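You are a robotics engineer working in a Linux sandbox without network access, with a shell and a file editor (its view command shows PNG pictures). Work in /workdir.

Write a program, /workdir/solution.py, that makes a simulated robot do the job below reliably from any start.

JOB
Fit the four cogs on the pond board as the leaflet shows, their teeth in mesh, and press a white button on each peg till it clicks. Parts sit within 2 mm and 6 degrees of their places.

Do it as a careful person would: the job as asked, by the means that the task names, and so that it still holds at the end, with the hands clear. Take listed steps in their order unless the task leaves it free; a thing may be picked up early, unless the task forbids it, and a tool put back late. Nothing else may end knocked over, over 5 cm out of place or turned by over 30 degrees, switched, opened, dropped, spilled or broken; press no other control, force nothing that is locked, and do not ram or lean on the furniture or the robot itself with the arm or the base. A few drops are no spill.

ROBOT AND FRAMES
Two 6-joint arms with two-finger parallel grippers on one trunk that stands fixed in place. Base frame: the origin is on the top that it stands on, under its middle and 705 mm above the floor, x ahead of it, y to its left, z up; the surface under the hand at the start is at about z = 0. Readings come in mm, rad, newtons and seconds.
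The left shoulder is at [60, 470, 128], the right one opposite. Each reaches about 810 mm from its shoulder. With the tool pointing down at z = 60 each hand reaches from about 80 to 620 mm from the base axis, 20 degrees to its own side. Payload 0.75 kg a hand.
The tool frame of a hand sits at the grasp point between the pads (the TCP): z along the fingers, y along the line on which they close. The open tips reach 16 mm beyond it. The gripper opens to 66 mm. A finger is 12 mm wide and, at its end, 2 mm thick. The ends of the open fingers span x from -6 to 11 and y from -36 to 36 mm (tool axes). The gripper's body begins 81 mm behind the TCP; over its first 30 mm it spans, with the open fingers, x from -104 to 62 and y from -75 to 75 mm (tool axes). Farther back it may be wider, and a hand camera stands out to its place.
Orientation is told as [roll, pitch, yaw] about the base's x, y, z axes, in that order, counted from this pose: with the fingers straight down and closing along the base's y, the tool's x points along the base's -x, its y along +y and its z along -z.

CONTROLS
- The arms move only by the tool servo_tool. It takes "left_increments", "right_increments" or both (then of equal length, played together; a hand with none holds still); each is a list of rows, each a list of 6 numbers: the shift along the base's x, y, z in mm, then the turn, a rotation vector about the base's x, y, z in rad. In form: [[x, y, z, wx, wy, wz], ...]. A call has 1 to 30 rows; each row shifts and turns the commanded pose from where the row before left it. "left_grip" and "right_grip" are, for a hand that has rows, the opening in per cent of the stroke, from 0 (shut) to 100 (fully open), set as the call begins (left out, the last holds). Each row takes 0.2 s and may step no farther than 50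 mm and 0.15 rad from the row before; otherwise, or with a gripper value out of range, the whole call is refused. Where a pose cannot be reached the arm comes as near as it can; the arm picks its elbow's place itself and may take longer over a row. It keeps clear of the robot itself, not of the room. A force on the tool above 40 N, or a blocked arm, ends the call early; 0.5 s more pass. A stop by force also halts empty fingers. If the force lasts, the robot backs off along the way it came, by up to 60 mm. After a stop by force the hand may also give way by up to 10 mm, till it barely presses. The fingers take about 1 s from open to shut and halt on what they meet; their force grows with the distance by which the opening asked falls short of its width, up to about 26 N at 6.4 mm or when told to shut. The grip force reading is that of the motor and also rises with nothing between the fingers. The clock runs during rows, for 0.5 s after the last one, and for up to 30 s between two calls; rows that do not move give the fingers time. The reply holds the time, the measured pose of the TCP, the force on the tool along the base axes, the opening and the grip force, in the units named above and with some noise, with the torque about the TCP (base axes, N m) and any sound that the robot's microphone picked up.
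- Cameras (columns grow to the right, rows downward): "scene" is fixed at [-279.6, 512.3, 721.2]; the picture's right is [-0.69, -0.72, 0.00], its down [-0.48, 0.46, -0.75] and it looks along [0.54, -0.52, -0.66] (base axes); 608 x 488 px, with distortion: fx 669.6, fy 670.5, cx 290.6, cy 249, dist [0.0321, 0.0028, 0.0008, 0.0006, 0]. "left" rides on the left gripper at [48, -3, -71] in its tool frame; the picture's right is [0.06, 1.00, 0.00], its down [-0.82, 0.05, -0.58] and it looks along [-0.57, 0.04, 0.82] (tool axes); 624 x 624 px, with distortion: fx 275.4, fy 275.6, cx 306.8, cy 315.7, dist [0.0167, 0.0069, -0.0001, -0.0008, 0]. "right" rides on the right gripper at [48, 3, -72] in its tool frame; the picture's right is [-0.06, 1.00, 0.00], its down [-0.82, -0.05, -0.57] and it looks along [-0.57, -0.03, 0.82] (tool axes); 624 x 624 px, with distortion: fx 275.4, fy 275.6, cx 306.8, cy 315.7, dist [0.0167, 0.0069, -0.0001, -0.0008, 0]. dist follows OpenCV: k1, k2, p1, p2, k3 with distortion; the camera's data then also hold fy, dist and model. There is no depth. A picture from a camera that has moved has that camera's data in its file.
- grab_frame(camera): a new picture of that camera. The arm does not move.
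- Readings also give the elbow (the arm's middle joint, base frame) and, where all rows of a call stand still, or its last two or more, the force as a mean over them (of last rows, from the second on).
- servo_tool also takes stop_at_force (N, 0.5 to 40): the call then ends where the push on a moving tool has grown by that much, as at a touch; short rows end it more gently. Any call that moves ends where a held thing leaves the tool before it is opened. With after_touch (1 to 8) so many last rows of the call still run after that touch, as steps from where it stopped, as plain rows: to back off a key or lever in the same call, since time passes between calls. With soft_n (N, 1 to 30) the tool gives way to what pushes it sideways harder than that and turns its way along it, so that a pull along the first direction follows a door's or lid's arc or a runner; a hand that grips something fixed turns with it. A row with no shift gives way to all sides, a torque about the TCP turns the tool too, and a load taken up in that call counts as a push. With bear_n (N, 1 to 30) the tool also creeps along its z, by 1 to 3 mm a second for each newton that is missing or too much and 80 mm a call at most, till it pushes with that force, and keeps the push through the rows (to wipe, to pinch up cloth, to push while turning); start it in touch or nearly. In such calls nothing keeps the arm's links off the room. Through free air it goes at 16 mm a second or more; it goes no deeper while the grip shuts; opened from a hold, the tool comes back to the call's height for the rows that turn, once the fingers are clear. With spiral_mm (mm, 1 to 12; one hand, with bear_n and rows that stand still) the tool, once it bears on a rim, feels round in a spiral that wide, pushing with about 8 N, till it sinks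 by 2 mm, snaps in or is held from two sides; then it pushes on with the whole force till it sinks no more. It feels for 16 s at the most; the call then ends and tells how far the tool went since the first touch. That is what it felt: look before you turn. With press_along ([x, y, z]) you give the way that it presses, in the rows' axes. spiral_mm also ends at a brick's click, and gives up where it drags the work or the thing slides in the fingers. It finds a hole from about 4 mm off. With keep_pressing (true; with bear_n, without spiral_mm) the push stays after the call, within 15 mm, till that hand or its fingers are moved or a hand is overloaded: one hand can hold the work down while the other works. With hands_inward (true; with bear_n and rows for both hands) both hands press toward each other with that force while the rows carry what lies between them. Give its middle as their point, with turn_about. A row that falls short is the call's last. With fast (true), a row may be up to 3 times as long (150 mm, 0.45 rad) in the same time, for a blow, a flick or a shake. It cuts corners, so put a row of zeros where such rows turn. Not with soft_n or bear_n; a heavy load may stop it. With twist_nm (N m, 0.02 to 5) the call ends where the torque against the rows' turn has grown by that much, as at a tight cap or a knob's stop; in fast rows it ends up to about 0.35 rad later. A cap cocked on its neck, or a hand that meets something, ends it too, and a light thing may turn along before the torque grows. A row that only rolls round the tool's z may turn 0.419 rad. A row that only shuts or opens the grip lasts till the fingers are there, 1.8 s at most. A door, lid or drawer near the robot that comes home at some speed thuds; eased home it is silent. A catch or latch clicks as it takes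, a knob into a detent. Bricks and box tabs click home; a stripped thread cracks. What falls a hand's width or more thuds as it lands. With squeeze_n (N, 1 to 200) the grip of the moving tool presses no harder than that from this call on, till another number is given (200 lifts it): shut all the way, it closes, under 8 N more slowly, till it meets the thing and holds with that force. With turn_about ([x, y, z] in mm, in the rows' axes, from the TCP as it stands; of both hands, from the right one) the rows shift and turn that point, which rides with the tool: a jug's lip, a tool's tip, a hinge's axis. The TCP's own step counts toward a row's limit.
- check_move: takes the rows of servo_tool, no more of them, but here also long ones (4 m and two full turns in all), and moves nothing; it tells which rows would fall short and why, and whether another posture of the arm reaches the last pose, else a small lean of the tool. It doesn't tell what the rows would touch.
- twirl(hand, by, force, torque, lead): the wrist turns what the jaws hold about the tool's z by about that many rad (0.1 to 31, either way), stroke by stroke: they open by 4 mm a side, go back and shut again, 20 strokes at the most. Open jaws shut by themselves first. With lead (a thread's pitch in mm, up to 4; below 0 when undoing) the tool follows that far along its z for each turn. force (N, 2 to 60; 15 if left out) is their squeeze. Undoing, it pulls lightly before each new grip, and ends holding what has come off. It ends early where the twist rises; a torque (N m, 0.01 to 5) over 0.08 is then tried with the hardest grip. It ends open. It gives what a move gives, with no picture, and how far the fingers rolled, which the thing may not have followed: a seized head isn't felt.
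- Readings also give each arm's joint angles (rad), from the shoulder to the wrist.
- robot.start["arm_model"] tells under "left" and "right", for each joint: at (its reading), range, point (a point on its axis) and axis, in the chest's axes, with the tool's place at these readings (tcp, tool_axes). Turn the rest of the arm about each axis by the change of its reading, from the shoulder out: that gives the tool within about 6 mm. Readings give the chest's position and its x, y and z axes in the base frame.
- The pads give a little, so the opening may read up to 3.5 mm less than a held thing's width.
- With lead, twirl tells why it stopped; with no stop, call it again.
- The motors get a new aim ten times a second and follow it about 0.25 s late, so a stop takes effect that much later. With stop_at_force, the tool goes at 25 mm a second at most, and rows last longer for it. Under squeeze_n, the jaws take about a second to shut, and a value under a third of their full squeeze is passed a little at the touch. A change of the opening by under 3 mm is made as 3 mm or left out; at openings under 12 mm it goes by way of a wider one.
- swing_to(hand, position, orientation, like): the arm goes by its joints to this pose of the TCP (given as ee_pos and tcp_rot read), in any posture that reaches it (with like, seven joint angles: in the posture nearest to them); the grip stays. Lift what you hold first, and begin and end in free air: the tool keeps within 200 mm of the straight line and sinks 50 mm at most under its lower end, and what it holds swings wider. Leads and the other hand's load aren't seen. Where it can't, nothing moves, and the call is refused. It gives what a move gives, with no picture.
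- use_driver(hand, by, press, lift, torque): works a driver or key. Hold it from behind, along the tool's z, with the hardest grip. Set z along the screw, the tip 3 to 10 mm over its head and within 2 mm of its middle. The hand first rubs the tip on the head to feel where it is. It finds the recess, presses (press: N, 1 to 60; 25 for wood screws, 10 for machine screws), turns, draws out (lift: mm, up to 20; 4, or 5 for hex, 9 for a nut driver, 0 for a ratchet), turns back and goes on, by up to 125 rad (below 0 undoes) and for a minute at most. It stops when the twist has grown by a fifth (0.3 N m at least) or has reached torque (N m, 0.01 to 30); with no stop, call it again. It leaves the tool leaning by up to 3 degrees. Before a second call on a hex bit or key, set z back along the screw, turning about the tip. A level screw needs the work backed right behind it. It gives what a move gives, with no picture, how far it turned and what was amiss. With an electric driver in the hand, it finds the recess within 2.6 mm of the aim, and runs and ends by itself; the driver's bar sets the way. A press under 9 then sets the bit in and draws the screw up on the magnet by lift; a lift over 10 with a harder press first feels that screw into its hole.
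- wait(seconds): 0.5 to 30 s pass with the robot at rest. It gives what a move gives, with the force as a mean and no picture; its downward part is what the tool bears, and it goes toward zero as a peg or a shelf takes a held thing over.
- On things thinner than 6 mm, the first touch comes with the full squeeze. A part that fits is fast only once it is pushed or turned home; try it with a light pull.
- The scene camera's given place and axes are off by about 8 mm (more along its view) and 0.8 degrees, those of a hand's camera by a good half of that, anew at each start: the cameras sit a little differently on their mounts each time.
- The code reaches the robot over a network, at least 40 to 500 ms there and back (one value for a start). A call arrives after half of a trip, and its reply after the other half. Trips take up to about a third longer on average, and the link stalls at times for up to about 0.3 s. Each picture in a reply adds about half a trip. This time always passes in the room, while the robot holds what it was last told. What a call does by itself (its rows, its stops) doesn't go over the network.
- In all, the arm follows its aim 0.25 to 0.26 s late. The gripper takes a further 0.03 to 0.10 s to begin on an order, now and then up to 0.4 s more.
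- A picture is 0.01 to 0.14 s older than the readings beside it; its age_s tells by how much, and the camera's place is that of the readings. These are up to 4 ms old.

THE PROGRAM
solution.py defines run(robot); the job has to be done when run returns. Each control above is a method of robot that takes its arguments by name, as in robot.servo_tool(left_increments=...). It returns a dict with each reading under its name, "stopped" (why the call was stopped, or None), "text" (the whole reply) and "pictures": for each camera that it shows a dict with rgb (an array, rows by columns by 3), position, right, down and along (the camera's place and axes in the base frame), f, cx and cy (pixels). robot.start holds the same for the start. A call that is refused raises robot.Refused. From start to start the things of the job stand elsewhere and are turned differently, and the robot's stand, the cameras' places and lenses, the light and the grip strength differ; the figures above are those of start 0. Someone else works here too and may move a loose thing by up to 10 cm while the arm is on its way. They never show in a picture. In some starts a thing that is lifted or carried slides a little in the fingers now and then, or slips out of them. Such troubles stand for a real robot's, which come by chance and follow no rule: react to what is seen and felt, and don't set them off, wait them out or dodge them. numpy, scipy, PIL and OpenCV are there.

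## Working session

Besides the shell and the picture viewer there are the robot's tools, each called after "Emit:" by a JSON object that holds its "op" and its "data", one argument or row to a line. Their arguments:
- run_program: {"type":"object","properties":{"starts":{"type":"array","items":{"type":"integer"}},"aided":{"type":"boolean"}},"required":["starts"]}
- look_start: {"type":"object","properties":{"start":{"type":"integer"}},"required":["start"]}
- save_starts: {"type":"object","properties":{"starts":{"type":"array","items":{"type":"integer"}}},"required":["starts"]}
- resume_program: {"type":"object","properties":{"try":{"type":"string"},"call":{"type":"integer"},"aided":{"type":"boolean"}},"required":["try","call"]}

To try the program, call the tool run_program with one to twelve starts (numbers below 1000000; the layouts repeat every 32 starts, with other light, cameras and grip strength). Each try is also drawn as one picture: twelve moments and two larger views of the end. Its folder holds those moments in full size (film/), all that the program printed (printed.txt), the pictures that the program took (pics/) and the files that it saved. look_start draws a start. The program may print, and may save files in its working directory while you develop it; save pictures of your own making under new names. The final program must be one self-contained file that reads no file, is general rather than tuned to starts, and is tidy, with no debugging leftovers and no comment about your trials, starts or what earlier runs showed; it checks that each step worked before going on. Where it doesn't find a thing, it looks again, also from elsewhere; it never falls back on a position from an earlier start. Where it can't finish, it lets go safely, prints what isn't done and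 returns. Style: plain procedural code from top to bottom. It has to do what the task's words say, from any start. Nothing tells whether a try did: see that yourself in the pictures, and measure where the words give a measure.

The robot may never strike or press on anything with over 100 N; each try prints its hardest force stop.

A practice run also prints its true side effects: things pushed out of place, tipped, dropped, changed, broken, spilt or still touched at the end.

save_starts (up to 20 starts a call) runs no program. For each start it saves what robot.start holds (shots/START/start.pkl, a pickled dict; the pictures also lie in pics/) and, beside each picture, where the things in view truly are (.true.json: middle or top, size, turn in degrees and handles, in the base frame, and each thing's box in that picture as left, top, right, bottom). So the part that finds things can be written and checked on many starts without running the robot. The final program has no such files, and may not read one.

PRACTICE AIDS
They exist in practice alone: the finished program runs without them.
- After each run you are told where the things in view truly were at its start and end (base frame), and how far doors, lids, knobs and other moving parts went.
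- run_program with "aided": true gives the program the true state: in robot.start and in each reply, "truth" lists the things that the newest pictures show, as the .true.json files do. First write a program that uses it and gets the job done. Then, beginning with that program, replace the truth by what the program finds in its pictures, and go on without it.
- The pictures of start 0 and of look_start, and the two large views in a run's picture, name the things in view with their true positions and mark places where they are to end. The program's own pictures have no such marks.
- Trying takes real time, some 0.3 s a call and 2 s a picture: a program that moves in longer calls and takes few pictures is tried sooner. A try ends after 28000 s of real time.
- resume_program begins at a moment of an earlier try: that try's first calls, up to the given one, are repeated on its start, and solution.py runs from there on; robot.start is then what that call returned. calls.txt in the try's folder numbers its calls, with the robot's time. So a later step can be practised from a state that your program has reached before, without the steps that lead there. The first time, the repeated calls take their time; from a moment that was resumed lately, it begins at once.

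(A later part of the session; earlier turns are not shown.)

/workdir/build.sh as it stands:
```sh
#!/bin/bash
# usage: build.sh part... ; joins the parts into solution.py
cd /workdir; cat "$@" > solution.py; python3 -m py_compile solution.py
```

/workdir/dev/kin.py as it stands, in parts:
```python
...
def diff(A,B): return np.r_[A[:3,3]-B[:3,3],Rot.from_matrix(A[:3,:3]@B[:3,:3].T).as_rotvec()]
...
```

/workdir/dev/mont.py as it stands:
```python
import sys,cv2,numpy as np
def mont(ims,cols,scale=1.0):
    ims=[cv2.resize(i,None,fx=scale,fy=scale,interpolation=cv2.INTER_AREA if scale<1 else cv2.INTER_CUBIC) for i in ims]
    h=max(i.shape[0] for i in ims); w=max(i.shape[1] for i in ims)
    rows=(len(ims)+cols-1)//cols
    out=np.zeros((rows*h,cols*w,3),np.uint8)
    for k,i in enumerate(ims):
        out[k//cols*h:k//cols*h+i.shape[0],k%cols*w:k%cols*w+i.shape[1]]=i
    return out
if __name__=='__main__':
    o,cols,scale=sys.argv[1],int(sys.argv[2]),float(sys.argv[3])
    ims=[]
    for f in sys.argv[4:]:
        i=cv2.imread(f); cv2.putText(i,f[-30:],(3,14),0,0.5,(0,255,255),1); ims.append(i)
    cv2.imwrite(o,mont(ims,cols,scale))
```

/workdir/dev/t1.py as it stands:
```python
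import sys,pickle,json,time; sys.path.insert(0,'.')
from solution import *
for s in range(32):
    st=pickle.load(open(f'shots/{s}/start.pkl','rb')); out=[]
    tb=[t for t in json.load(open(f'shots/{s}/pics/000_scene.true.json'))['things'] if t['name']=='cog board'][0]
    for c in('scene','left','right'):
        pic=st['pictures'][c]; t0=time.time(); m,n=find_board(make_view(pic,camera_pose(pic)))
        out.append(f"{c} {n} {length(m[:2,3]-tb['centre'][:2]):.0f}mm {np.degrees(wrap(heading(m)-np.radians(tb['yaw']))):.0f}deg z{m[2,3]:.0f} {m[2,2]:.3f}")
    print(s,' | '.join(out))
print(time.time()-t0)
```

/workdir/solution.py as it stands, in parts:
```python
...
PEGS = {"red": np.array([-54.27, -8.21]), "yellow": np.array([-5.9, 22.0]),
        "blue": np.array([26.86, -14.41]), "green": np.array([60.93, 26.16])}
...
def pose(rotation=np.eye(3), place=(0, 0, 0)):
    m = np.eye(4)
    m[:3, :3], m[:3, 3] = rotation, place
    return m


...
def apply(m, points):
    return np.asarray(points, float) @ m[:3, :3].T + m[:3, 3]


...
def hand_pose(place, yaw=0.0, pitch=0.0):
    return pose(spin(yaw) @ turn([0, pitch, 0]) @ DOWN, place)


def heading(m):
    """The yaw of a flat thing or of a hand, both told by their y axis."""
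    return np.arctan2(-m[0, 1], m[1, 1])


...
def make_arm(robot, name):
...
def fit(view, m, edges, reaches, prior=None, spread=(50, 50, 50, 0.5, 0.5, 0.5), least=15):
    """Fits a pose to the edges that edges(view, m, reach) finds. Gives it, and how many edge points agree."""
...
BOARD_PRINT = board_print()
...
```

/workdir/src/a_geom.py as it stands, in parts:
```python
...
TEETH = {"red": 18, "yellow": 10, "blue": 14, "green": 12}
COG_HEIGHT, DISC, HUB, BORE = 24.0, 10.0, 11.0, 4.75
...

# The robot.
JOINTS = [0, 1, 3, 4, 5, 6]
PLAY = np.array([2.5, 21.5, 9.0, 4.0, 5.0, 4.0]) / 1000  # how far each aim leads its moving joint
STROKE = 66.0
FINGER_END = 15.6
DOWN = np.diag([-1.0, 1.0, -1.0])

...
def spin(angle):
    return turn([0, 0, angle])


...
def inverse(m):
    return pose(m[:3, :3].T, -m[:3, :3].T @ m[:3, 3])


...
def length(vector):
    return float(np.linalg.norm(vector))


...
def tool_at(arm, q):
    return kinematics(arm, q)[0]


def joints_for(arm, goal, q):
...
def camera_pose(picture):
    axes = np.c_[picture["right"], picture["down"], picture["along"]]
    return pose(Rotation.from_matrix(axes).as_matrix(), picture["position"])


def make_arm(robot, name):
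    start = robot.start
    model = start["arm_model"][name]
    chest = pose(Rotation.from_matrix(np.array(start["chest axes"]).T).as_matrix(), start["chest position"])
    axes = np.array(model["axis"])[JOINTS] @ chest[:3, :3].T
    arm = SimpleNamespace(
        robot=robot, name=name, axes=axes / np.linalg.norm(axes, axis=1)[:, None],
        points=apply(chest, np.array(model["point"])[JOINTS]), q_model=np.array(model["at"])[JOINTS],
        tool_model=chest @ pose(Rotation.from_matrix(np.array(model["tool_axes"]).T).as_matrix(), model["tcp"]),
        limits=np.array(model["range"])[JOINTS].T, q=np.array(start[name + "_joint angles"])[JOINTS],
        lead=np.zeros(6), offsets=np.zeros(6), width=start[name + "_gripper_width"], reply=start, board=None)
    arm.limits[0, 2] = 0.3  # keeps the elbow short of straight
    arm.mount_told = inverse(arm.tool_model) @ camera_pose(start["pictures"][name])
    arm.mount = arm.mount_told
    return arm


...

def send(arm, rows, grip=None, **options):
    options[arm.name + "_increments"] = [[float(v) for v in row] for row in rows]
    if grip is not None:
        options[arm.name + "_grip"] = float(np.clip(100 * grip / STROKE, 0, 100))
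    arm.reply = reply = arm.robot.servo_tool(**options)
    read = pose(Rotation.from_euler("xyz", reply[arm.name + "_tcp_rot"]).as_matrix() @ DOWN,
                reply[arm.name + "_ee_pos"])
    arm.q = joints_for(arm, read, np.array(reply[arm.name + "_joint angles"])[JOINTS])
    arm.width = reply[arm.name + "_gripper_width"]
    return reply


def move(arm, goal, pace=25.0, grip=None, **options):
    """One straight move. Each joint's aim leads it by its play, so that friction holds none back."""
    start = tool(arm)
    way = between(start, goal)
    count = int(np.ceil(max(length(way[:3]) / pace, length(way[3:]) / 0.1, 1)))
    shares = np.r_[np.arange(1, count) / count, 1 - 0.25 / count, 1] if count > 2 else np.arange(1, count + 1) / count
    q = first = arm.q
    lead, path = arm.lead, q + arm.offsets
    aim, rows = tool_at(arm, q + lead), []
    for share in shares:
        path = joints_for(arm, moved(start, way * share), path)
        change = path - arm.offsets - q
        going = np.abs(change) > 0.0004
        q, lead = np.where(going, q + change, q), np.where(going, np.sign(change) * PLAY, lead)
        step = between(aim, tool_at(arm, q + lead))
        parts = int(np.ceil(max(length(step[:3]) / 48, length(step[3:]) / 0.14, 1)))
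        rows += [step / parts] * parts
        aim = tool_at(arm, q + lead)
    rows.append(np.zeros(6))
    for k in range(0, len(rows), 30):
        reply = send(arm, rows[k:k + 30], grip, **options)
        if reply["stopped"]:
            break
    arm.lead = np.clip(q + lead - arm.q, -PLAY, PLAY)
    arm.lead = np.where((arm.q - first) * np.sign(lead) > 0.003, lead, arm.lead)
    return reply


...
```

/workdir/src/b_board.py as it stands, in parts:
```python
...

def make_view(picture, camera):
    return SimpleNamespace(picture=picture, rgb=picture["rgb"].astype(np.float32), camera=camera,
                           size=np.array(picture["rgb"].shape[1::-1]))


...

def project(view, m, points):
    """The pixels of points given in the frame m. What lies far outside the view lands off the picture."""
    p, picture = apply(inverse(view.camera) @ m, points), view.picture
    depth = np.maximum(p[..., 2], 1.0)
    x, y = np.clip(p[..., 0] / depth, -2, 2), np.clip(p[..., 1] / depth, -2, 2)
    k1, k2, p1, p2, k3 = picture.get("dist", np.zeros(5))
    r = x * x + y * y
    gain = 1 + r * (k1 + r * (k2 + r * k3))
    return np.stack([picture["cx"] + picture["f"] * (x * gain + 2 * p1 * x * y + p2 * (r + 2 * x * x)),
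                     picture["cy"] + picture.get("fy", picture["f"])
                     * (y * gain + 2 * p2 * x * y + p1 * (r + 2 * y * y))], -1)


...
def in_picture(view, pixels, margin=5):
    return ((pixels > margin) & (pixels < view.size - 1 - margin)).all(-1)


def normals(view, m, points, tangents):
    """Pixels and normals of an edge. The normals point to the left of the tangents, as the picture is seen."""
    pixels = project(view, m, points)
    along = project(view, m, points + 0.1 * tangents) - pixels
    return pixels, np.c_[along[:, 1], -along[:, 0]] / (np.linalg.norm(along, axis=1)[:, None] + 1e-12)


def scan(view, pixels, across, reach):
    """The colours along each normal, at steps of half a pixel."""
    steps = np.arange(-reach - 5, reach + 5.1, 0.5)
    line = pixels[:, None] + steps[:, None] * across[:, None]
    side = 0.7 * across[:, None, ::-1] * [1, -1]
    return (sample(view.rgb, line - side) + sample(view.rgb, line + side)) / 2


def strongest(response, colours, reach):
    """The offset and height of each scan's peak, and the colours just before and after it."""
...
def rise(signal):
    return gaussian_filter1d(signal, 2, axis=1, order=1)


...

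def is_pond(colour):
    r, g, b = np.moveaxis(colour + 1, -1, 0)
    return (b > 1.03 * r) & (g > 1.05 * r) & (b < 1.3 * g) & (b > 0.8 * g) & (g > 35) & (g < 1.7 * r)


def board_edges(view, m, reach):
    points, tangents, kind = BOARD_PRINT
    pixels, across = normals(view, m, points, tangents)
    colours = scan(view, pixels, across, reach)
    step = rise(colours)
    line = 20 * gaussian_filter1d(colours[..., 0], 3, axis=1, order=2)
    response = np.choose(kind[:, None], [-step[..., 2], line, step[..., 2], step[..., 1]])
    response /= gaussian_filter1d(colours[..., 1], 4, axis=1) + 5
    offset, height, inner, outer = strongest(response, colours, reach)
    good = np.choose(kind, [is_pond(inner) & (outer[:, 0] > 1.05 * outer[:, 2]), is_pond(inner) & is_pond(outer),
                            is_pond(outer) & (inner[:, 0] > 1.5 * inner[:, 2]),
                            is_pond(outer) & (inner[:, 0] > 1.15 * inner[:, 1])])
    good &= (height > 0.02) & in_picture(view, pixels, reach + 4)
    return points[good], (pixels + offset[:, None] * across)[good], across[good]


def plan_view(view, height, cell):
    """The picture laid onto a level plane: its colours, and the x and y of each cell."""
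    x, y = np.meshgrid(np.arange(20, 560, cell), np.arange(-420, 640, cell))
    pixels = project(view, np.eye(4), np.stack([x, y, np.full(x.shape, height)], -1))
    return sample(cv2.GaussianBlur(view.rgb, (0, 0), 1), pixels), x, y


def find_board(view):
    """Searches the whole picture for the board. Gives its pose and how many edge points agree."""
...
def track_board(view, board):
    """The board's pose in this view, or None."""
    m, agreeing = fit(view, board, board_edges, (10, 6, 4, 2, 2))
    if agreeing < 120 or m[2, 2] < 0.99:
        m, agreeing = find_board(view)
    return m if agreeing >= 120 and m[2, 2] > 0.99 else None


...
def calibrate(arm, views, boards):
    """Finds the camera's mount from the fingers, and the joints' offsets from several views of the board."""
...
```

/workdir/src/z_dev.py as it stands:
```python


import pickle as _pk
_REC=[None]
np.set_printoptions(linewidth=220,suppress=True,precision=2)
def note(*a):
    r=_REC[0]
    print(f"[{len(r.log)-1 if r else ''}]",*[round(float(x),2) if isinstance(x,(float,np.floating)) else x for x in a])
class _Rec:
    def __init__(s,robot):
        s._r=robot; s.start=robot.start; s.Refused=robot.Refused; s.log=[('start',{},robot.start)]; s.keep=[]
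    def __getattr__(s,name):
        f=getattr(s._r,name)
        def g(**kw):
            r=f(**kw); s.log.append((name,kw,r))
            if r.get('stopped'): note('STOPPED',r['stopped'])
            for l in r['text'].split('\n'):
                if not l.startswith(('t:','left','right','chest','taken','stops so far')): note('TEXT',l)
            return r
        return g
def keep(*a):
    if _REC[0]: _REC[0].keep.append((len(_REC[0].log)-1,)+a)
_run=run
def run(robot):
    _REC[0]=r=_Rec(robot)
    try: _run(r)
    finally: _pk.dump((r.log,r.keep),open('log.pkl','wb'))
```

```bash
cd /workdir && python3 - <<'E'
import re
s=open('src/b_board.py').read()
a=s.index('def make_view'); b=s.index('def project')
s=s[:a]+'''def make_view(picture, camera, gains=1.0):
    rgb = (picture["rgb"] * gains).astype(np.float32)
    return SimpleNamespace(picture=picture, rgb=rgb, camera=camera, size=np.array(rgb.shape[1::-1]),
                           clear=np.ones(rgb.shape[:2], np.uint8))


def hand_view(arm, picture):
    """A hand's picture, with its camera's calibrated pose and a mask of what the fingers hide."""
    q = joints_for(arm, camera_pose(picture) @ inverse(arm.mount_told), arm.q)
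    hand = tool_at(arm, q + arm.offsets)
    view = make_view(picture, hand @ arm.mount, arm.gains)
    view.q, view.tool = q, hand
    for side in (-1, 1):
        corners = project(view, hand, (FINGER_SHAPE + [0, arm.width / 2, 0]) * [1, side, 1])
        corners = np.vstack([corners, view.size * [(1 + side) / 2, 1]]).astype(np.int32)
        cv2.fillConvexPoly(view.clear, cv2.convexHull(corners), 0)
    view.clear = cv2.erode(view.clear, np.ones((5, 5)))
    return view


def look(arm):
    return hand_view(arm, arm.robot.grab_frame(camera=arm.name)["pictures"][arm.name])


'''+s[b:]
s=s.replace('''    return ((pixels > margin) & (pixels < view.size - 1 - margin)).all(-1)
''','''    inside = ((pixels > margin) & (pixels < view.size - 1 - margin)).all(-1)
    column, row = np.clip(pixels, 0, view.size - 1).astype(int).T
    return inside & (view.clear[row, column] > 0)


def tint(colour):
    """How red and how blue a colour is, each as the log of its ratio to green."""
    r, g, b = np.log(np.moveaxis(colour, -1, 0) + 3)
    return r - g, b - g


def balance(colours, true_tint):
    """The gains that give these colours their true tint."""
    red, blue = np.array(true_tint) - np.median(tint(colours), axis=1)
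    return np.exp([red, 0, blue])


def first_gains(picture):
    """A first white balance, from the wood that covers most of the top."""
    colours, x, y = plan_view(make_view(picture, camera_pose(picture)), 10.0, 4.0)
    return balance(colours[(colours.max(-1) > 45) & (x < 420)], WOOD_TINT)
''')
a=s.index('def is_pond'); b=s.index('def board_edges')
s=s[:a]+'''def is_pond(colour):
    red, blue = tint(colour)
    return (red < -0.06) & (red > -0.5) & (blue > -0.1) & (blue < 0.28) & (colour[..., 1] > 30)


'''+s[b:]
open('src/b_board.py','w').write(s)
s=open('src/a_geom.py').read()
s=s.replace("DOWN = np","FINGER_SHAPE = np.array([[10.1, 0, 15.6], [-0.4, 0, 15.6], [21, 31, -45], [-21, 2, -45]])\nDOWN = np")
s=s.replace("\n# The robot.","WOOD_TINT, POND_TINT = (0.12, -0.3), (-0.17, 0.06)\n\n# The robot.")
s=s.replace("    arm.mount = arm.mount_told\n","    arm.mount, arm.gains = arm.mount_told, first_gains(start[\"pictures\"][name])\n")
open('src/a_geom.py','w').write(s)
E
cat > src/c_parts.py <<'E'


# ---------------------------------------------------------------- the cogs and the buttons

def ring(radius, height, count=40):
    angle = np.arange(count) * 2 * np.pi / count
    return np.c_[radius * np.cos(angle), radius * np.sin(angle), np.full(count, height)]


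def part_shape(kind, c=(4.65, 10, 11.3, 2.8, 2.68, 0.8, -0.5, 2.9, 0.4, 1.0, 3.5), b=(9, 16, 7, 18)):
    """The corners of the convex bodies that make up a part. Its frame lies in the middle of its foot."""
    if kind == "white":
        return [np.vstack([ring(b[0], 0), ring(b[0], b[1]), ring(b[2], b[3])])]
    root, disc, hub, w0, w1, w2, rm, ch, cw, hc, tip = c
    pitch = 2.0 * TEETH[kind]
    tooth = np.array([[pitch + r, side * half * share, z] for r, half in ((-root - 1, w0), (rm, w1), (tip, w2))
                      for side in (-1, 1) for z, share in ((0, cw), (ch, 1), (disc - ch, 1), (disc, cw))])
    return [np.vstack([ring(pitch - root, 0, 72), ring(pitch - root, disc, 72)]),
            np.vstack([ring(hub, disc - 1), ring(hub, COG_HEIGHT - hc), ring(hub - hc, COG_HEIGHT)])
            ] + [tooth @ spin(2 * np.pi * k / TEETH[kind]).T for k in range(TEETH[kind])]


SHAPES = {kind: part_shape(kind) for kind in [*TEETH, "white"]}


def has_colour(kind, colour):
    red, blue = tint(colour)
    if kind == "red":
        return (red > 0.6) & (red - blue > 0.6) & (blue > -0.75)
    if kind == "yellow":
        return (blue < -0.75) & (red > -0.1) & (red < 0.5)
    if kind == "blue":
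        return (blue - red > 0.6) & (blue > 0.15)
    if kind == "green":
        return (red < -0.4) & (blue < -0.25)
    return (blue - red > -0.27) & (blue - red < 0.13) & (np.abs(red + blue) < 0.25) & (colour[..., 1] > 20)


def silhouette(view, m, kind):
    """The part's mask in the picture, and the corners of each of its bodies' outlines."""
    mask, outlines = np.zeros_like(view.clear), []
    for body in SHAPES[kind]:
        pixels = project(view, m, body)
        hull = cv2.convexHull(pixels.astype(np.float32), returnPoints=False).ravel()
        cv2.fillConvexPoly(mask, np.round(16 * pixels[hull]).astype(np.int32), 1, shift=4)
        outlines.append(np.c_[body, pixels][np.r_[hull, hull[0]]])
    return mask, outlines


def part_outline(view, m, kind):
    """Points on the part's outline where the fingers do not hide it, with their pixels and outward normals."""
    mask, outlines = silhouette(view, m, kind)
    rows = []
    for corners in outlines:
        sides = np.diff(corners, axis=0)
        ends = np.r_[0, np.cumsum(np.linalg.norm(sides[:, 3:], axis=1) + 1e-9)]
        way = np.arange(0, ends[-1], 1.5 if kind == "white" else 2.5)
        k = np.searchsorted(ends, way, side="right") - 1
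        sides = sides[k] / np.diff(ends)[k, None]
        rows.append(np.c_[corners[k] + (way - ends[k])[:, None] * sides, sides[:, 4], -sides[:, 3]])
    rows = np.vstack(rows)
    for gap in (1.6, 4):
        rows = rows[in_picture(view, rows[:, 3:5] + gap * rows[:, 5:]) & in_picture(view, rows[:, 3:5])]
        column, row = np.round(rows[:, 3:5] + gap * rows[:, 5:]).astype(int).T
        rows = rows[mask[row, column] == 0]
    return rows[:, :3], rows[:, 3:5], rows[:, 5:]


def part_edges(kind):
    def edges(view, m, reach):
        points, pixels, across = part_outline(view, m, kind)
        if len(points) == 0:
            return points, pixels, across
        colours = scan(view, pixels, across, reach)
        own, step = has_colour(kind, gaussian_filter1d(colours, 1.5, axis=1)), rise(colours)
        border = np.roll(own, 5, 1) & ~np.roll(own, -5, 1)
        response = np.linalg.norm(step - 0.75 * step.mean(2, keepdims=True), axis=2)
        offset, height, _, _ = strongest(response * border, colours, reach)
        good = height > 0.6
        return points[good], (pixels + offset[:, None] * across)[good], across[good]
    return edges
E
./build.sh src/a_geom.py src/b_board.py src/c_parts.py
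sed -i 's/find_board(make_view(pic,camera_pose(pic)))/find_board(make_view(pic,camera_pose(pic),first_gains(pic)))/' dev/t1.py; python3 dev/t1.py
```

```text
0 scene 738 13mm -0deg z26 1.000 | left 766 17mm 3deg z13 0.999 | right 556 1mm -2deg z12 1.000
1 scene 804 16mm 1deg z9 1.000 | left 574 6mm 1deg z8 0.999 | right 645 7mm -0deg z13 1.000
2 scene 753 6mm 1deg z38 1.000 | left 374 5mm -179deg z31 0.998 | right 835 7mm 5deg z13 1.000
3 scene 676 7mm 0deg z10 0.999 | left 756 12mm -0deg z28 0.999 | right 620 7mm 0deg z9 0.998
4 scene 774 4mm 0deg z9 1.000 | left 658 10mm 2deg z18 1.000 | right 611 28mm -3deg z14 0.997
5 scene 538 23mm -0deg z22 1.000 | left 587 5mm 1deg z26 1.000 | right 379 13mm -1deg z15 1.000
6 scene 829 13mm -1deg z27 1.000 | left 596 41mm -5deg z29 0.999 | right 405 17mm 0deg z26 0.999
7 scene 628 7mm -0deg z28 1.000 | left 297 26mm 3deg z13 0.999 | right 565 15mm 1deg z10 0.998
8 scene 790 12mm 0deg z27 0.999 | left 173 17mm -1deg z-11 0.998 | right 775 12mm -1deg z2 0.999
9 scene 848 15mm 1deg z27 1.000 | left 682 7mm -3deg z13 1.000 | right 765 12mm -1deg z22 0.998
10 scene 823 13mm -0deg z6 1.000 | left 775 13mm 2deg z13 0.999 | right 566 16mm -1deg z24 0.999
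11 scene 710 11mm -1deg z23 1.000 | left 746 24mm -3deg z2 0.995 | right 794 4mm 1deg z12 0.999
12 scene 789 17mm 1deg z27 1.000 | left 62 70mm -129deg z-52 0.103 | right 746 5mm 3deg z12 1.000
13 scene 792 11mm 0deg z12 1.000 | left 766 15mm 0deg z2 0.999 | right 798 4mm 2deg z15 1.000
14 scene 786 1mm 0deg z23 1.000 | left 700 14mm -0deg z15 1.000 | right 73 31mm 9deg z8 0.979
15 scene 833 13mm -0deg z22 1.000 | left 761 12mm 1deg z19 0.999 | right 456 18mm 4deg z18 0.999
16 scene 556 15mm 1deg z23 0.999 | left 784 19mm 1deg z9 1.000 | right 715 4mm -3deg z21 0.999
17 scene 614 6mm -0deg z20 1.000 | left 225 32mm -178deg z6 0.999 | right 245 9mm 5deg z4 0.987
18 scene 784 2mm 0deg z26 1.000 | left 733 8mm 0deg z7 0.999 | right 583 32mm 5deg z27 0.997
19 scene 823 5mm 0deg z30 1.000 | left 367 16mm 1deg z17 0.998 | right 388 21mm -3deg z28 0.999
20 scene 444 19mm 0deg z8 1.000 | left 773 9mm -1deg z7 1.000 | right 628 16mm 4deg z25 0.999
21 scene 737 12mm 0deg z21 1.000 | left 178 11mm -0deg z32 1.000 | right 88 27mm -94deg z25 0.996
22 scene 758 21mm -0deg z22 1.000 | left 777 20mm -0deg z17 0.999 | right 622 19mm 0deg z33 0.998
23 scene 753 12mm -1deg z41 0.997 | left 722 13mm -0deg z17 0.997 | right 723 4mm -3deg z31 0.999
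24 scene 812 4mm -0deg z27 1.000 | left 597 8mm -0deg z2 1.000 | right 758 16mm -1deg z27 0.996
25 scene 783 5mm 1deg z5 1.000 | left 610 17mm 3deg z27 0.996 | right 825 10mm 0deg z24 0.999
26 scene 801 4mm 0deg z16 1.000 | left 688 5mm -1deg z14 1.000 | right 367 11mm 2deg z20 0.999
27 scene 657 7mm 1deg z21 1.000 | left 150 25mm -1deg z19 0.993 | right 439 9mm 3deg z16 0.999
28 scene 791 32mm -0deg z11 1.000 | left 725 17mm -2deg z2 0.999 | right 823 12mm -1deg z12 0.999
29 scene 668 9mm 1deg z12 1.000 | left 788 1mm -4deg z9 1.000 | right 734 11mm -1deg z11 1.000
30 scene 507 8mm -0deg z13 1.000 | left 789 10mm -0deg z13 0.999 | right 649 13mm 1deg z13 0.998
31 scene 675 14mm -0deg z37 1.000 | left 48 55mm -84deg z23 0.992 | right 476 13mm 0deg z21 0.999
0.21108531951904297
```

```bash
cd /workdir && cat > dev/k6.py <<'E'
import sys,pickle; sys.path[:0]=['.','dev']
from solution import *
import solution as S
from mont import mont
from scipy.optimize import least_squares as lsq
np.set_printoptions(precision=2,suppress=True,linewidth=200)
def show(view,uv,q=None,z=4,pad=15,size=460):
    lo=np.maximum(uv.min(0)-pad,0).astype(int); hi=(uv.max(0)+pad).astype(int)
    c=view.rgb[lo[1]:hi[1],lo[0]:hi[0],::-1]*(.7+.3*view.clear[lo[1]:hi[1],lo[0]:hi[0],None])
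    z=size/max(c.shape[:2]); im=(255*np.clip(c/255.,0,1)**.6).astype(np.uint8); im=cv2.resize(im,None,fx=z,fy=z,interpolation=cv2.INTER_CUBIC)
    for pp,c in((q,(0,255,255)),(uv,(255,0,255))):
        if pp is not None:
            for p in (pp-lo+.5)*z-.5: cv2.circle(im,(int(round(p[0])),int(round(p[1]))),1,c,-1)
    return im
if __name__=='__main__':
  log,kp=pickle.load(open('runs/006_start1/log.pkl','rb'))
  arm=make_arm(SimpleNamespace(start=log[0][2]),'left')
  arm.mount=inverse(kp[0][3].tool)@kp[0][3].camera
  v=kp[0][3]; arm.offsets=joints_for(arm,v.tool,v.q)-v.q
  def V(i):
    arm.width=[r for n,k,r in log[:kp[i][0]] if n=='servo_tool'][-1]['left_gripper_width']; arm.q=kp[i][3].q
    return hand_view(arm,kp[i][3].picture)
  ims=[]
  for i,kind,c in [(0,'red',(318,358,6,73)),(1,'red',(318,358,6,73)),(2,'red',(318,356,6,73)),(12,'red',(289,99,19,126)),(13,'red',(289,99,19,126)),(14,'red',(289,99,19,126)),(15,'green',(314,243,6,35)),(16,'green',(314,243,6,35)),(17,'green',(314,243,6,35)),(30,'white',(231,357,6,0)),(31,'white',(231,357,6,0)),(32,'white',(231,357,6,0))]:
    v=V(i); best=(None,-1)
    for k in range(4 if kind!='white' else 1):
        m,n=fit(v,pose(spin(np.radians(c[3])+k*np.pi/2/TEETH.get(kind,1)),c[:3]),part_edges(kind),(14,10,6,4,2,2),spread=(20,20,20,*([.1,.1,1] if kind!='white' else [.01,.01,.01])),least=10)
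        if n>best[1]: best=m,n
    m,n=best; P,uv,_=part_outline(v,m,kind); e=part_edges(kind)(v,m,2)
    print(i,kind,n,len(P),m[:3,3],np.degrees(m[:2,2]),np.degrees(heading(m)).round(1),'tool',(inverse(v.tool)@m)[:3,3],'board',(inverse(kp[i][4])@m)[:3,3] if len(kp[i])>4 and kp[i][4] is not None else '')
    ims.append(show(v,uv,e[1]))
  cv2.imwrite('view/a.png',mont(ims,4))
E
python3 dev/k6.py
```

```text
0 red 184 314 [321.83 354.59   7.91] [ 0.19 -0.73] 73.6 tool [ 1.74  4.03 53.8 ] board 
1 red 206 363 [320.96 356.93   8.04] [ 0.54 -0.71] 76.0 tool [ 5.25  2.73 28.27] board 
2 red 177 345 [320.09 355.24   8.21] [ 0.08 -0.93] 75.7 tool [ 5.84  0.13 28.85] board 
12 red 197 349 [289.09  98.42  21.55] [ 1.93 -0.22] 127.0 tool [ 6.23  0.08 28.81] board [-54.56  -8.74   2.82]
13 red 221 381 [289.32  98.55  20.69] [ 0.86 -0.31] 147.0 tool [ 8.84 -3.07 27.21] board 
14 red 246 336 [288.71  97.94  20.34] [ 0.74 -0.28] 126.9 tool [ 9.91 -3.64 72.48] board [-54.57  -8.7    2.21]
15 green 139 226 [317.54 239.3    7.25] [0.86 0.  ] 35.5 tool [-2.59 -2.23 55.22] board 
16 green 97 199 [318.53 239.5    7.09] [-0.06  0.02] 35.7 tool [-3.55 -0.52 26.37] board 
17 green 68 175 [317.08 239.29   6.7 ] [-0.89 -1.82] 42.4 tool [-2.36  0.16 26.79] board 
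30 white 57 98 [236.98 354.71   1.81] [-1.09  0.06] -0.1 tool [-4.07 -1.44 51.65] board 
31 white 64 118 [239.32 354.67  -0.32] [-0.43  0.04] 0.0 tool [-5.62  0.36 27.25] board 
32 white 40 58 [239.91 354.02  -0.45] [-0.01  0.49] -0.0 tool [-4.95  0.17 27.62] board 
```

View /workdir/view/a.png

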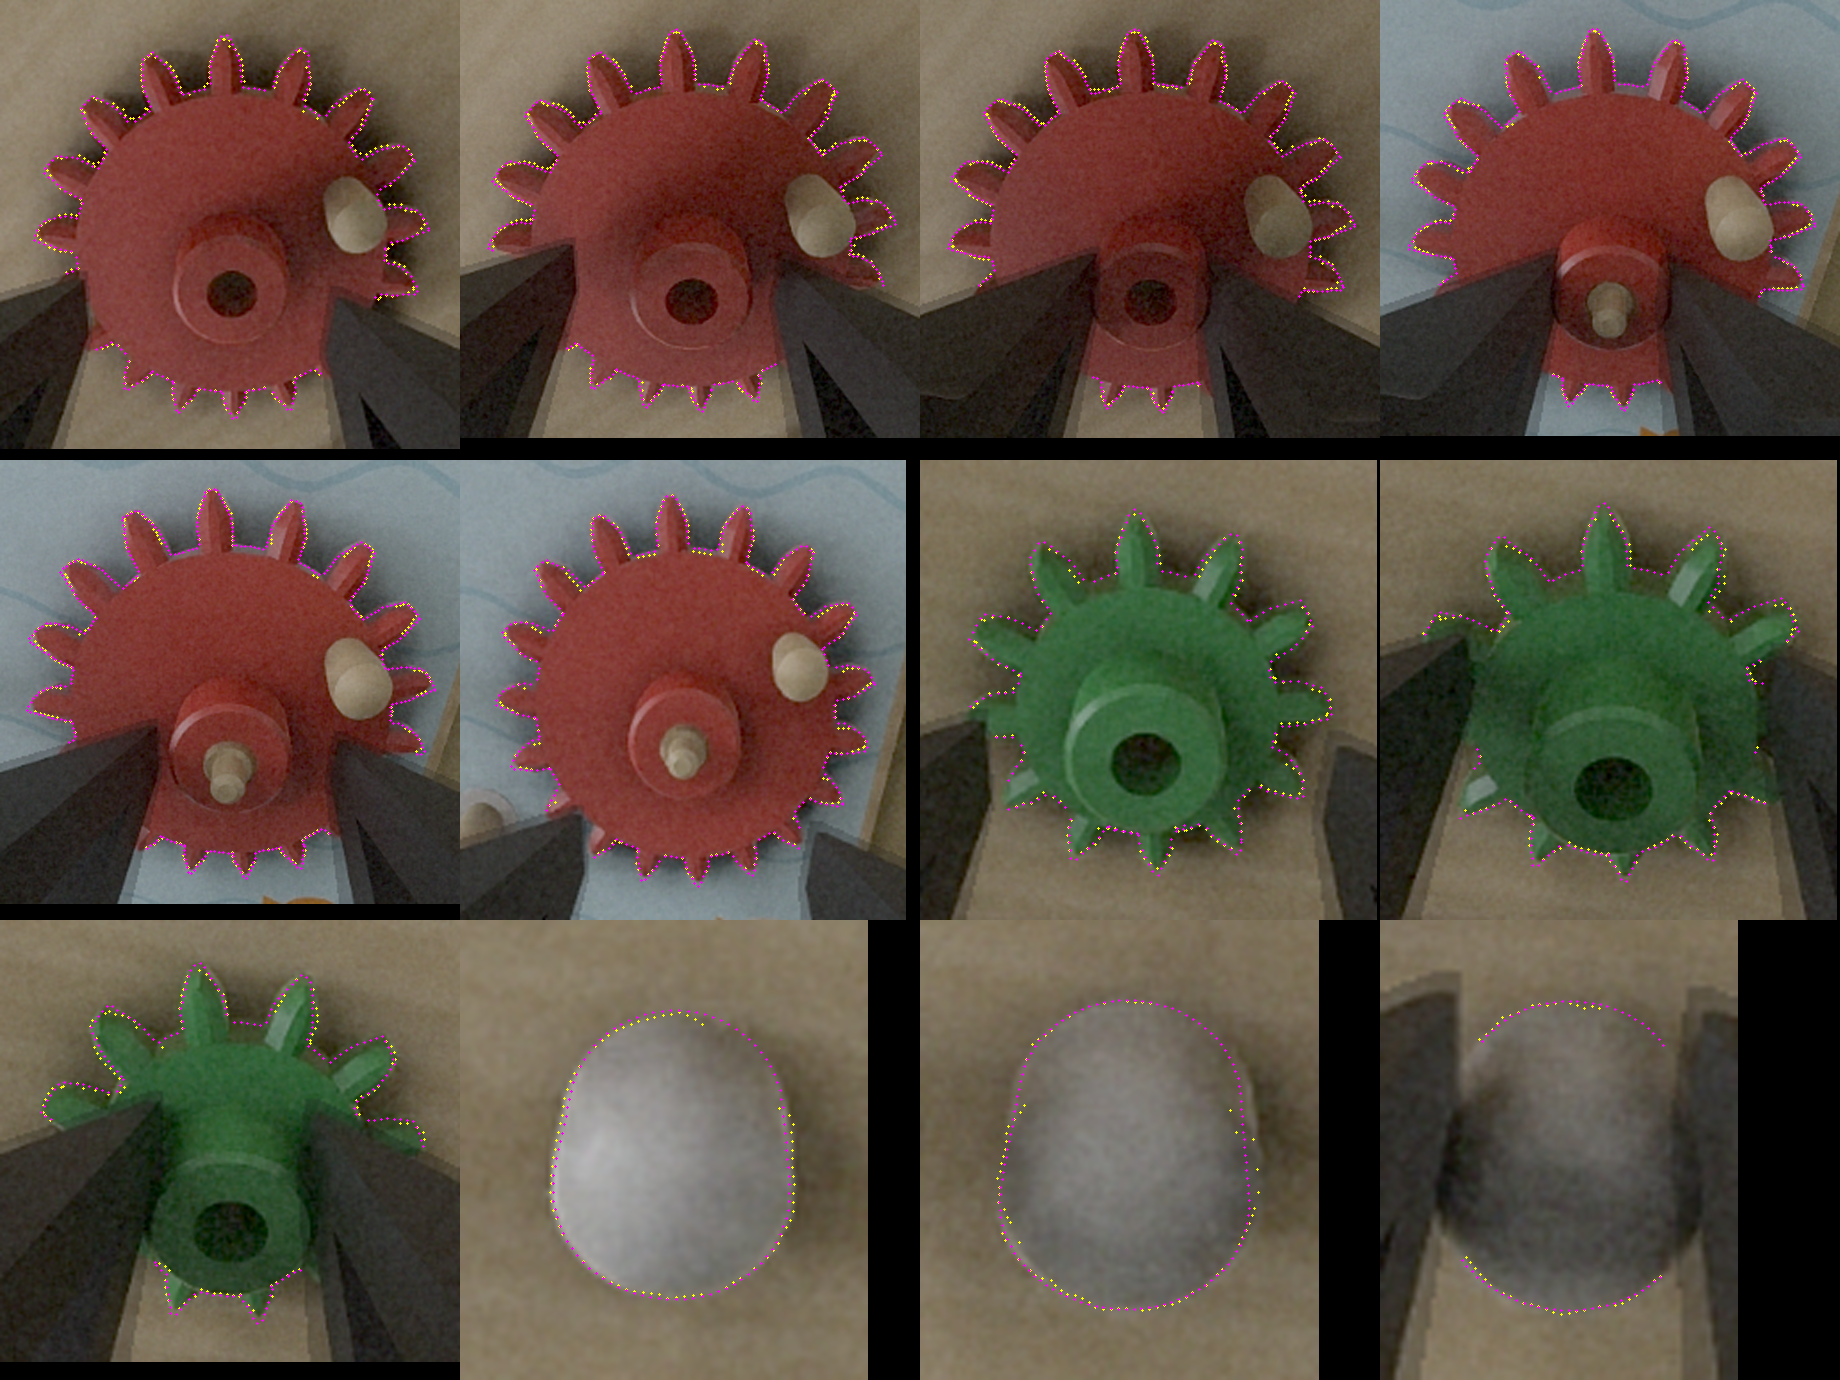

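```bash
cd /workdir && cat > dev/k7.py <<'E'
import sys,pickle,json; sys.path[:0]=['.','dev']
from solution import *
np.set_printoptions(precision=2,suppress=True,linewidth=200)
for s in range(32):
    T=json.load(open(f'shots/{s}/pics/000_scene.true.json'))['things']
    for c in('left','right'): T+=json.load(open(f'shots/{s}/pics/000_{c}.true.json'))['things']
    g=lambda n:[t for t in T if t['name']==n]
    tb=g('cog board')[0]; B=pose(spin(np.radians(tb['yaw'])),[*tb['centre'][:2],18]); P=apply(B,[[*p,0] for p in PEGS.values()])[:,:2]
    lf=g('leaflet')[0]; Lf=pose(spin(np.radians(lf['yaw']+90)),[*lf['centre'][:2],0]); d=-apply(inverse(Lf),np.c_[P,np.zeros(4)])[:,0]-96
    print(s,tb['centre'][:2],tb['yaw'],'L',np.linalg.norm(P-[60,470],axis=1).round(),'R',np.linalg.norm(P-[60,-470],axis=1).round(),'x',P[:,0].max().round(),'foot gap',d.min().round())
st=pickle.load(open('shots/0/start.pkl','rb')); arm=make_arm(SimpleNamespace(start=st),'right'); print(arm.limits,arm.points,arm.axes,arm.q,arm.tool_model)
for z in (40,70,100,140):
  out=[]
  for th in (0,10,20,30,45):
    q=arm.q
    for r in range(450,800,3):
        g=hand_pose([60+r,-470,z],0,-np.radians(th)); q=joints_for(arm,g,q)
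        if q[2]<.55: break
    out.append(r)
  print(z,out)
E
python3 dev/k7.py
```

```text
0 [273.0, 43.0] 37.0 L [498. 457. 487. 444.] R [505. 562. 572. 621.] x 306.0 foot gap 120.0
1 [290.0, 42.0] -91.0 L [435. 492. 503. 552.] R [609. 576. 531. 518.] x 315.0 foot gap 153.0
2 [319.0, 95.0] -96.0 L [410. 466. 468. 519.] R [671. 634. 592. 574.] x 341.0 foot gap 89.0
3 [304.0, 36.0] -178.0 L [518. 520. 473. 498.] R [596. 545. 563. 512.] x 358.0 foot gap 157.0
4 [359.0, 37.0] -96.0 L [481. 536. 538. 590.] R [635. 603. 558. 546.] x 381.0 foot gap 105.0
5 [237.0, 53.0] -5.0 L [438. 431. 479. 463.] R [534. 572. 545. 594.] x 300.0 foot gap 159.0
6 [266.0, 48.0] -24.0 L [435. 451. 499. 503.] R [554. 580. 543. 584.] x 332.0 foot gap 158.0
7 [273.0, 21.0] -10.0 L [475. 476. 524. 515.] R [517. 555. 528. 577.] x 338.0 foot gap 98.0
8 [352.0, 36.0] 84.0 L [571. 514. 513. 460.] R [539. 570. 615. 631.] x 369.0 foot gap 125.0
9 [338.0, 41.0] -82.0 L [459. 516. 530. 577.] R [622. 600. 552. 551.] x 372.0 foot gap 105.0
10 [294.0, 48.0] -90.0 L [432. 489. 500. 549.] R [615. 583. 538. 526.] x 320.0 foot gap 158.0
11 [316.0, 38.0] -86.0 L [450. 507. 520. 568.] R [612. 585. 538. 533.] x 346.0 foot gap 124.0
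12 [328.0, 48.0] -88.0 L [449. 506. 516. 566.] R [627. 599. 553. 545.] x 356.0 foot gap 96.0
13 [339.0, 46.0] -83.0 L [456. 513. 526. 574.] R [627. 604. 556. 555.] x 372.0 foot gap 74.0
14 [257.0, 37.0] 98.0 L [530. 476. 455. 410.] R [502. 528. 574. 587.] x 273.0 foot gap 168.0
15 [270.0, 59.0] -16.0 L [433. 442. 491. 488.] R [558. 591. 558. 604.] x 336.0 foot gap 105.0
16 [335.0, 101.0] -92.0 L [414. 470. 473. 524.] R [681. 648. 603. 590.] x 359.0 foot gap 115.0
17 [261.0, 50.0] -89.0 L [413. 470. 485. 532.] R [605. 572. 527. 513.] x 288.0 foot gap 156.0
18 [306.0, 48.0] -152.0 L [485. 511. 474. 516.] R [622. 565. 561. 509.] x 350.0 foot gap 144.0
19 [251.0, 68.0] 3.0 L [435. 422. 469. 449.] R [545. 589. 569. 620.] x 310.0 foot gap 185.0
20 [316.0, 47.0] -96.0 L [447. 503. 508. 559.] R [626. 590. 547. 531.] x 338.0 foot gap 173.0
21 [237.0, 25.0] -6.0 L [464. 457. 504. 489.] R [507. 546. 519. 568.] x 300.0 foot gap 164.0
22 [324.0, 40.0] 7.0 L [492. 482. 529. 510.] R [538. 589. 578. 631.] x 381.0 foot gap 123.0
23 [323.0, 51.0] -88.0 L [444. 501. 511. 561.] R [628. 600. 553. 545.] x 351.0 foot gap 166.0
24 [327.0, 141.0] -98.0 L [382. 436. 432. 485.] R [717. 679. 637. 617.] x 350.0 foot gap 150.0
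25 [357.0, 38.0] -94.0 L [477. 534. 537. 588.] R [634. 604. 558. 548.] x 379.0 foot gap 133.0
26 [238.0, 44.0] -103.0 L [414. 470. 476. 527.] R [597. 553. 516. 487.] x 261.0 foot gap 210.0
27 [252.0, 41.0] -30.0 L [433. 453. 500. 507.] R [549. 569. 528. 565.] x 318.0 foot gap 108.0
28 [322.0, 40.0] -89.0 L [453. 510. 520. 569.] R [618. 589. 543. 535.] x 349.0 foot gap 113.0
29 [321.0, 42.0] 16.0 L [498. 479. 523. 497.] R [533. 587. 583. 636.] x 372.0 foot gap 120.0
30 [303.0, 42.0] -9.0 L [467. 471. 520. 514.] R [546. 586. 561. 611.] x 367.0 foot gap 83.0
31 [282.0, 24.0] -14.0 L [472. 478. 527. 522.] R [526. 562. 533. 581.] x 347.0 foot gap 91.0
[[-3.05 -1.82  0.3  -3.05 -1.83 -3.05]
 [ 3.05  1.22  3.11  3.05  2.2   3.05]] [[  59.91 -470.01   80.1 ]
 [  59.91 -470.01  128.1 ]
 [ 176.24 -308.24  360.1 ]
 [ 290.97 -148.66  397.5 ]
 [ 348.39  -68.97  416.1 ]
 [ 347.59  -70.07  311.4 ]] [[ 0.    0.    1.  ]
 [-0.81  0.58  0.  ]
 [-0.81  0.58  0.  ]
 [ 0.57  0.8   0.19]
 [-0.81  0.58  0.  ]
 [-0.01 -0.01 -1.  ]] [0.95 0.51 0.87 0.   1.77 0.95] [[ -1.    -0.    -0.01 346.89]
 [ -0.     1.    -0.01 -71.07]
 [  0.01  -0.01  -1.   216.4 ]
 [  0.     0.     0.     1.  ]]
40 [588, 621, 657, 693, 738]
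70 [582, 615, 651, 687, 732]
100 [573, 609, 645, 681, 729]
140 [558, 594, 633, 669, 720]
```

```bash
cd /workdir && python3 - <<'E'
s=open('src/a_geom.py').read()
s=s.replace('''PLAY = np.array([2.5, 21.5, 9.0, 4.0, 5.0, 4.0]) / 1000  # how far each aim leads its moving joint
''','''WRIST, REACH = 200.0, 588.0  # from the tool's point to the wrist, and from there to the shoulder at most
''')
s=s.replace('''def send(arm''','''def play(arm, q):
    """How far each joint's aim has to lead it before it moves. The load of the outstretched arm adds to it."""
    radius = length(tool_at(arm, q)[:2, 3] - arm.points[1, :2])
    return np.array([2.0, 7 + 0.025 * radius, 4.5 + 0.007 * radius, 2.5, 2.5, 2.5]) / 1000


def send(arm''')
s=s.replace("np.sign(change) * PLAY","np.sign(change) * play(arm, q)").replace("np.clip(q + lead - arm.q, -PLAY, PLAY)","np.clip(q + lead - arm.q, -play(arm, q), play(arm, q))")
open('src/a_geom.py','w').write(s)
E
cat > src/x_exp3.py <<'E'


def truth(reply,name):
    return [t for t in reply['truth'] if t['name']==name]
def survey(arm,board):
    views,boards=[],[]
    v=board[:2,3]-arm.points[0][:2]; az=np.arctan2(v[1],v[0])
    for r,z,yaw,pitch in((500,170,0,0),(530,130,-0.8,0.1),(520,120,0.8,-0.1),(470,110,0,-0.2)):
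        p=[*(arm.points[0][:2]+v*min(1,r/length(v))),z]
        move(arm,hand_pose(p,yaw+az/2,pitch),grip=66)
        view=look(arm); m=track_board(view,board); keep('survey',arm.name,view,m)
        if m is not None: board=m; views.append(view); boards.append(m)
    return calibrate(arm,views,boards)
def run(robot):
    L,R=make_arm(robot,'left'),make_arm(robot,'right')
    pic=robot.start['pictures']['scene']
    board,n=find_board(make_view(pic,camera_pose(pic),first_gains(pic))); note('scene board',n,board[:3,3],np.degrees(heading(board)))
    move(R,hand_pose([260,-300,200]))
    st=robot.start
    for arm,names,sg in((L,('peg button','green cog','red cog'),1),(R,('peg button','yellow cog','blue cog'),-1)):
        survey(arm,board)
        for name in names:
            c=np.array(max(truth(st,name),key=lambda t:sg*t['centre'][1])['centre'])
            for z,yaw,pitch in((110,0,0),(62,0,0),(65,1.2,-.4),(62,-1.2,0),(60,-1.2,.4),(70,0,-.55))[:6 if 'peg' in name else 4]:
                move(arm,hand_pose([c[0],c[1],z],yaw,pitch),grip=66); keep('view',name,look(arm),c)
            move(arm,hand_pose([c[0],c[1],110]))
        move(arm,hand_pose([260,sg*300,200]))
E
./build.sh src/a_geom.py src/b_board.py src/c_parts.py src/x_exp3.py src/z_dev.py
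```

```text
(no output)
```

Emit:
{"op": "run_program", "data": {
  "starts": [3,19],
  "aided": true
}}

```text
start 3: the program ran to its end; ended at 154 s after 81 calls; force stops 0; side effects: none; picture: runs/008_start3/film.png
truly, at the start (base frame, mm): cog board middle [304.0, 36.0, 26.0], turned -178.0 degrees; red cog middle [329.0, 342.0, 20.0], turned 76.0 degrees; yellow cog middle [263.0, -139.0, 18.0], turned 19.0 degrees; blue cog middle [350.0, -184.0, 18.0], turned 63.0 degrees; green cog middle [330.0, 227.0, 18.0], turned 38.0 degrees; peg button middle [242.0, 338.0, 15.0], turned -94.0 degrees; peg button middle [242.0, 278.0, 15.0], turned -94.0 degrees; peg button middle [244.0, 218.0, 15.0], turned -94.0 degrees; peg button middle [268.0, -213.0, 15.0], turned -91.0 degrees; wooden play tray middle [305.0, -171.0, 7.0], turned -91.0 degrees; wooden play tray middle [290.0, 305.0, 7.0], turned -94.0 degrees; leaflet middle [613.0, -2.0, 133.0], turned -88.0 degrees; green stacking ring middle [365.0, -315.0, 9.0], turned -90.0 degrees; yellow stacking ring middle [500.0, -325.0, 61.0], turned -90.0 degrees; teal fish ball middle [478.0, 384.0, 52.0], turned -90.0 degrees; orange stacking ring middle [500.0, -325.0, 43.0], turned -90.0 degrees
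truly, at the end (base frame, mm): cog board middle [304.0, 36.0, 26.0], turned -178.0 degrees; red cog middle [329.0, 342.0, 20.0], turned 76.0 degrees; yellow cog middle [263.0, -139.0, 18.0], turned 19.0 degrees; blue cog middle [350.0, -184.0, 18.0], turned 63.0 degrees; green cog middle [330.0, 227.0, 18.0], turned 38.0 degrees; peg button middle [271.0, 398.0, 15.0], turned -109.0 degrees; peg button middle [242.0, 278.0, 15.0], turned -94.0 degrees; peg button middle [244.0, 218.0, 15.0], turned -94.0 degrees; peg button middle [268.0, -213.0, 15.0], turned -91.0 degrees; blue stacking ring middle [285.0, -370.0, 9.0], turned -90.0 degrees; wooden play tray middle [290.0, 305.0, 7.0], turned -94.0 degrees; green stacking ring middle [365.0, -315.0, 9.0], turned -90.0 degrees; red cube block middle [330.0, -440.0, 16.0], turned -90.0 degrees; wooden play tray middle [305.0, -171.0, 7.0], turned -91.0 degrees; blue cylinder block middle [308.0, -493.0, 19.0], turned -73.0 degrees; yellow stacking ring middle [500.0, -325.0, 61.0], turned -90.0 degrees
[0] scene board 676 [303.51  29.28   9.57] -177.65
[9] calib left fingers 72 worst 1.67 offs [-0.   -0.26  0.33 -0.76  1.16 -0.72] dX [-3.36 -0.91  7.01] [ 0.31  0.11 -0.18] board [300.64  36.59] -178.54 fing [-4.07 -1.23  6.69]
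[49] calib right fingers 72 worst 2.04 offs [ 0.   -0.26 -0.53  3.51  2.14  0.52] dX [5.43 2.11 2.28] [-0.12 -0.06 -0.14] board [289.2   41.63] -177.48 fing [5.52 2.05 2.56]

start 19: the program ran to its end; ended at 159 s after 81 calls; force stops 0; side effects: none; picture: runs/008_start19/film.png
truly, at the start (base frame, mm): cog board middle [251.0, 68.0, 26.0], turned 3.0 degrees; red cog middle [334.0, 363.0, 20.0], turned 79.0 degrees; yellow cog middle [249.0, -133.0, 18.0], turned 36.0 degrees; blue cog middle [346.0, -151.0, 18.0], turned 80.0 degrees; green cog middle [341.0, 248.0, 18.0], turned 41.0 degrees; peg button middle [248.0, 354.0, 15.0], turned -91.0 degrees; peg button middle [251.0, 294.0, 15.0], turned -91.0 degrees; peg button middle [256.0, 234.0, 15.0], turned -91.0 degrees; peg button middle [276.0, -203.0, 15.0], turned -74.0 degrees; wooden play tray middle [299.0, -152.0, 7.0], turned -74.0 degrees; leaflet middle [585.0, 12.0, 133.0], turned -95.0 degrees; teal fish ball middle [478.0, 384.0, 52.0], turned -90.0 degrees; wooden play tray middle [298.0, 323.0, 7.0], turned -91.0 degrees; green and orange spiky ball middle [579.0, 369.0, 59.0], turned 11.0 degrees; green stacking ring middle [365.0, -315.0, 9.0], turned -90.0 degrees; pink and blue spiky ball middle [536.0, 469.0, 59.0], turned 13.0 degrees
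truly, at the end (base frame, mm): cog board middle [251.0, 68.0, 26.0], turned 3.0 degrees; red cog middle [334.0, 363.0, 20.0], turned 79.0 degrees; yellow cog middle [249.0, -133.0, 18.0], turned 36.0 degrees; blue cog middle [346.0, -151.0, 18.0], turned 80.0 degrees; green cog middle [341.0, 248.0, 18.0], turned 41.0 degrees; peg button middle [248.0, 354.0, 15.0], turned -91.0 degrees; peg button middle [251.0, 294.0, 15.0], turned -91.0 degrees; peg button middle [256.0, 234.0, 15.0], turned -91.0 degrees; peg button middle [276.0, -203.0, 15.0], turned -74.0 degrees; wooden play tray middle [298.0, 323.0, 7.0], turned -91.0 degrees; blue stacking ring middle [285.0, -370.0, 9.0], turned -90.0 degrees; green stacking ring middle [365.0, -315.0, 9.0], turned -90.0 degrees; red cube block middle [330.0, -440.0, 16.0], turned -90.0 degrees; wooden play tray middle [299.0, -152.0, 7.0], turned -74.0 degrees; teal fish ball middle [478.0, 384.0, 52.0], turned -90.0 degrees; blue cylinder block middle [308.0, -493.0, 19.0], turned -73.0 degrees
truly, parts that move: top grey drawer slides from 0 (shut) to 296 (open) mm: 0 at the start, 0 to 0 on the way, 0 at the end
[0] scene board 823 [247.51  70.97  29.76] 3.49
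[9] calib left fingers 72 worst 45.27 offs [ 0.66 -3.2   5.54 -3.14 -0.49  6.03] dX [-1.87  2.09  2.04] [0.77 0.49 0.13] board [249.44 108.98] 8.52 fing [-1.35  1.45 -0.36]
[49] calib right fingers 72 worst 1.24 offs [-0.   -0.09  0.36 -2.28  1.61 -3.91] dX [-2.27 -0.84  1.41] [0.15 0.13 0.24] board [252.86  63.42] 2.8 fing [-1.62 -1.1   1.47]
```

```bash
cd /workdir && cat > dev/k8.py <<'E'
import sys,pickle; sys.path[:0]=['.','dev']
from solution import *
from mont import mont
log,kp=pickle.load(open(sys.argv[1]+'/log.pkl','rb'))
ims=[]
for k in kp:
    if k[1]!='survey': continue
    v,m=k[3],k[4]; im=np.clip(v.rgb[...,::-1]*1.3,0,255).astype(np.uint8).copy()
    if m is not None:
        print(k[2],m[:3,3],np.degrees(heading(m)),np.degrees(m[:2,2]),fit(v,m,board_edges,(2,))[1],find_board(v)[1])
        for p in project(v,m,BOARD_PRINT[0]): cv2.circle(im,(int(p[0]),int(p[1])),0,(255,0,255))
    ims.append(im)
cv2.imwrite('view/a.png',mont(ims,4,.75))
E
python3 dev/k8.py runs/008_start19
```

```text
left [248.61  77.53  33.15] 5.264673903641025 [6.93 0.88] 144 816
left [252.16  80.53  17.37] 3.58655740275566 [2.39 6.02] 229 690
left [249.56  79.87  16.43] 3.2701144966399314 [0.22 2.57] 381 644
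left [250.    80.8   18.64] 3.0950798400874664 [-1.32  3.  ] 392 685
right [248.19  78.71  22.88] -1.0109152758804143 [ 0.95 -2.56] 809 809
right [248.23  77.38  22.43] -0.9799298083044928 [ 1.17 -2.03] 749 749
right [248.11  76.29  23.22] -1.3100954938057021 [ 1.29 -2.62] 669 669
right [250.58  76.08  24.3 ] -1.362506407202653 [ 1.78 -3.08] 714 714
```

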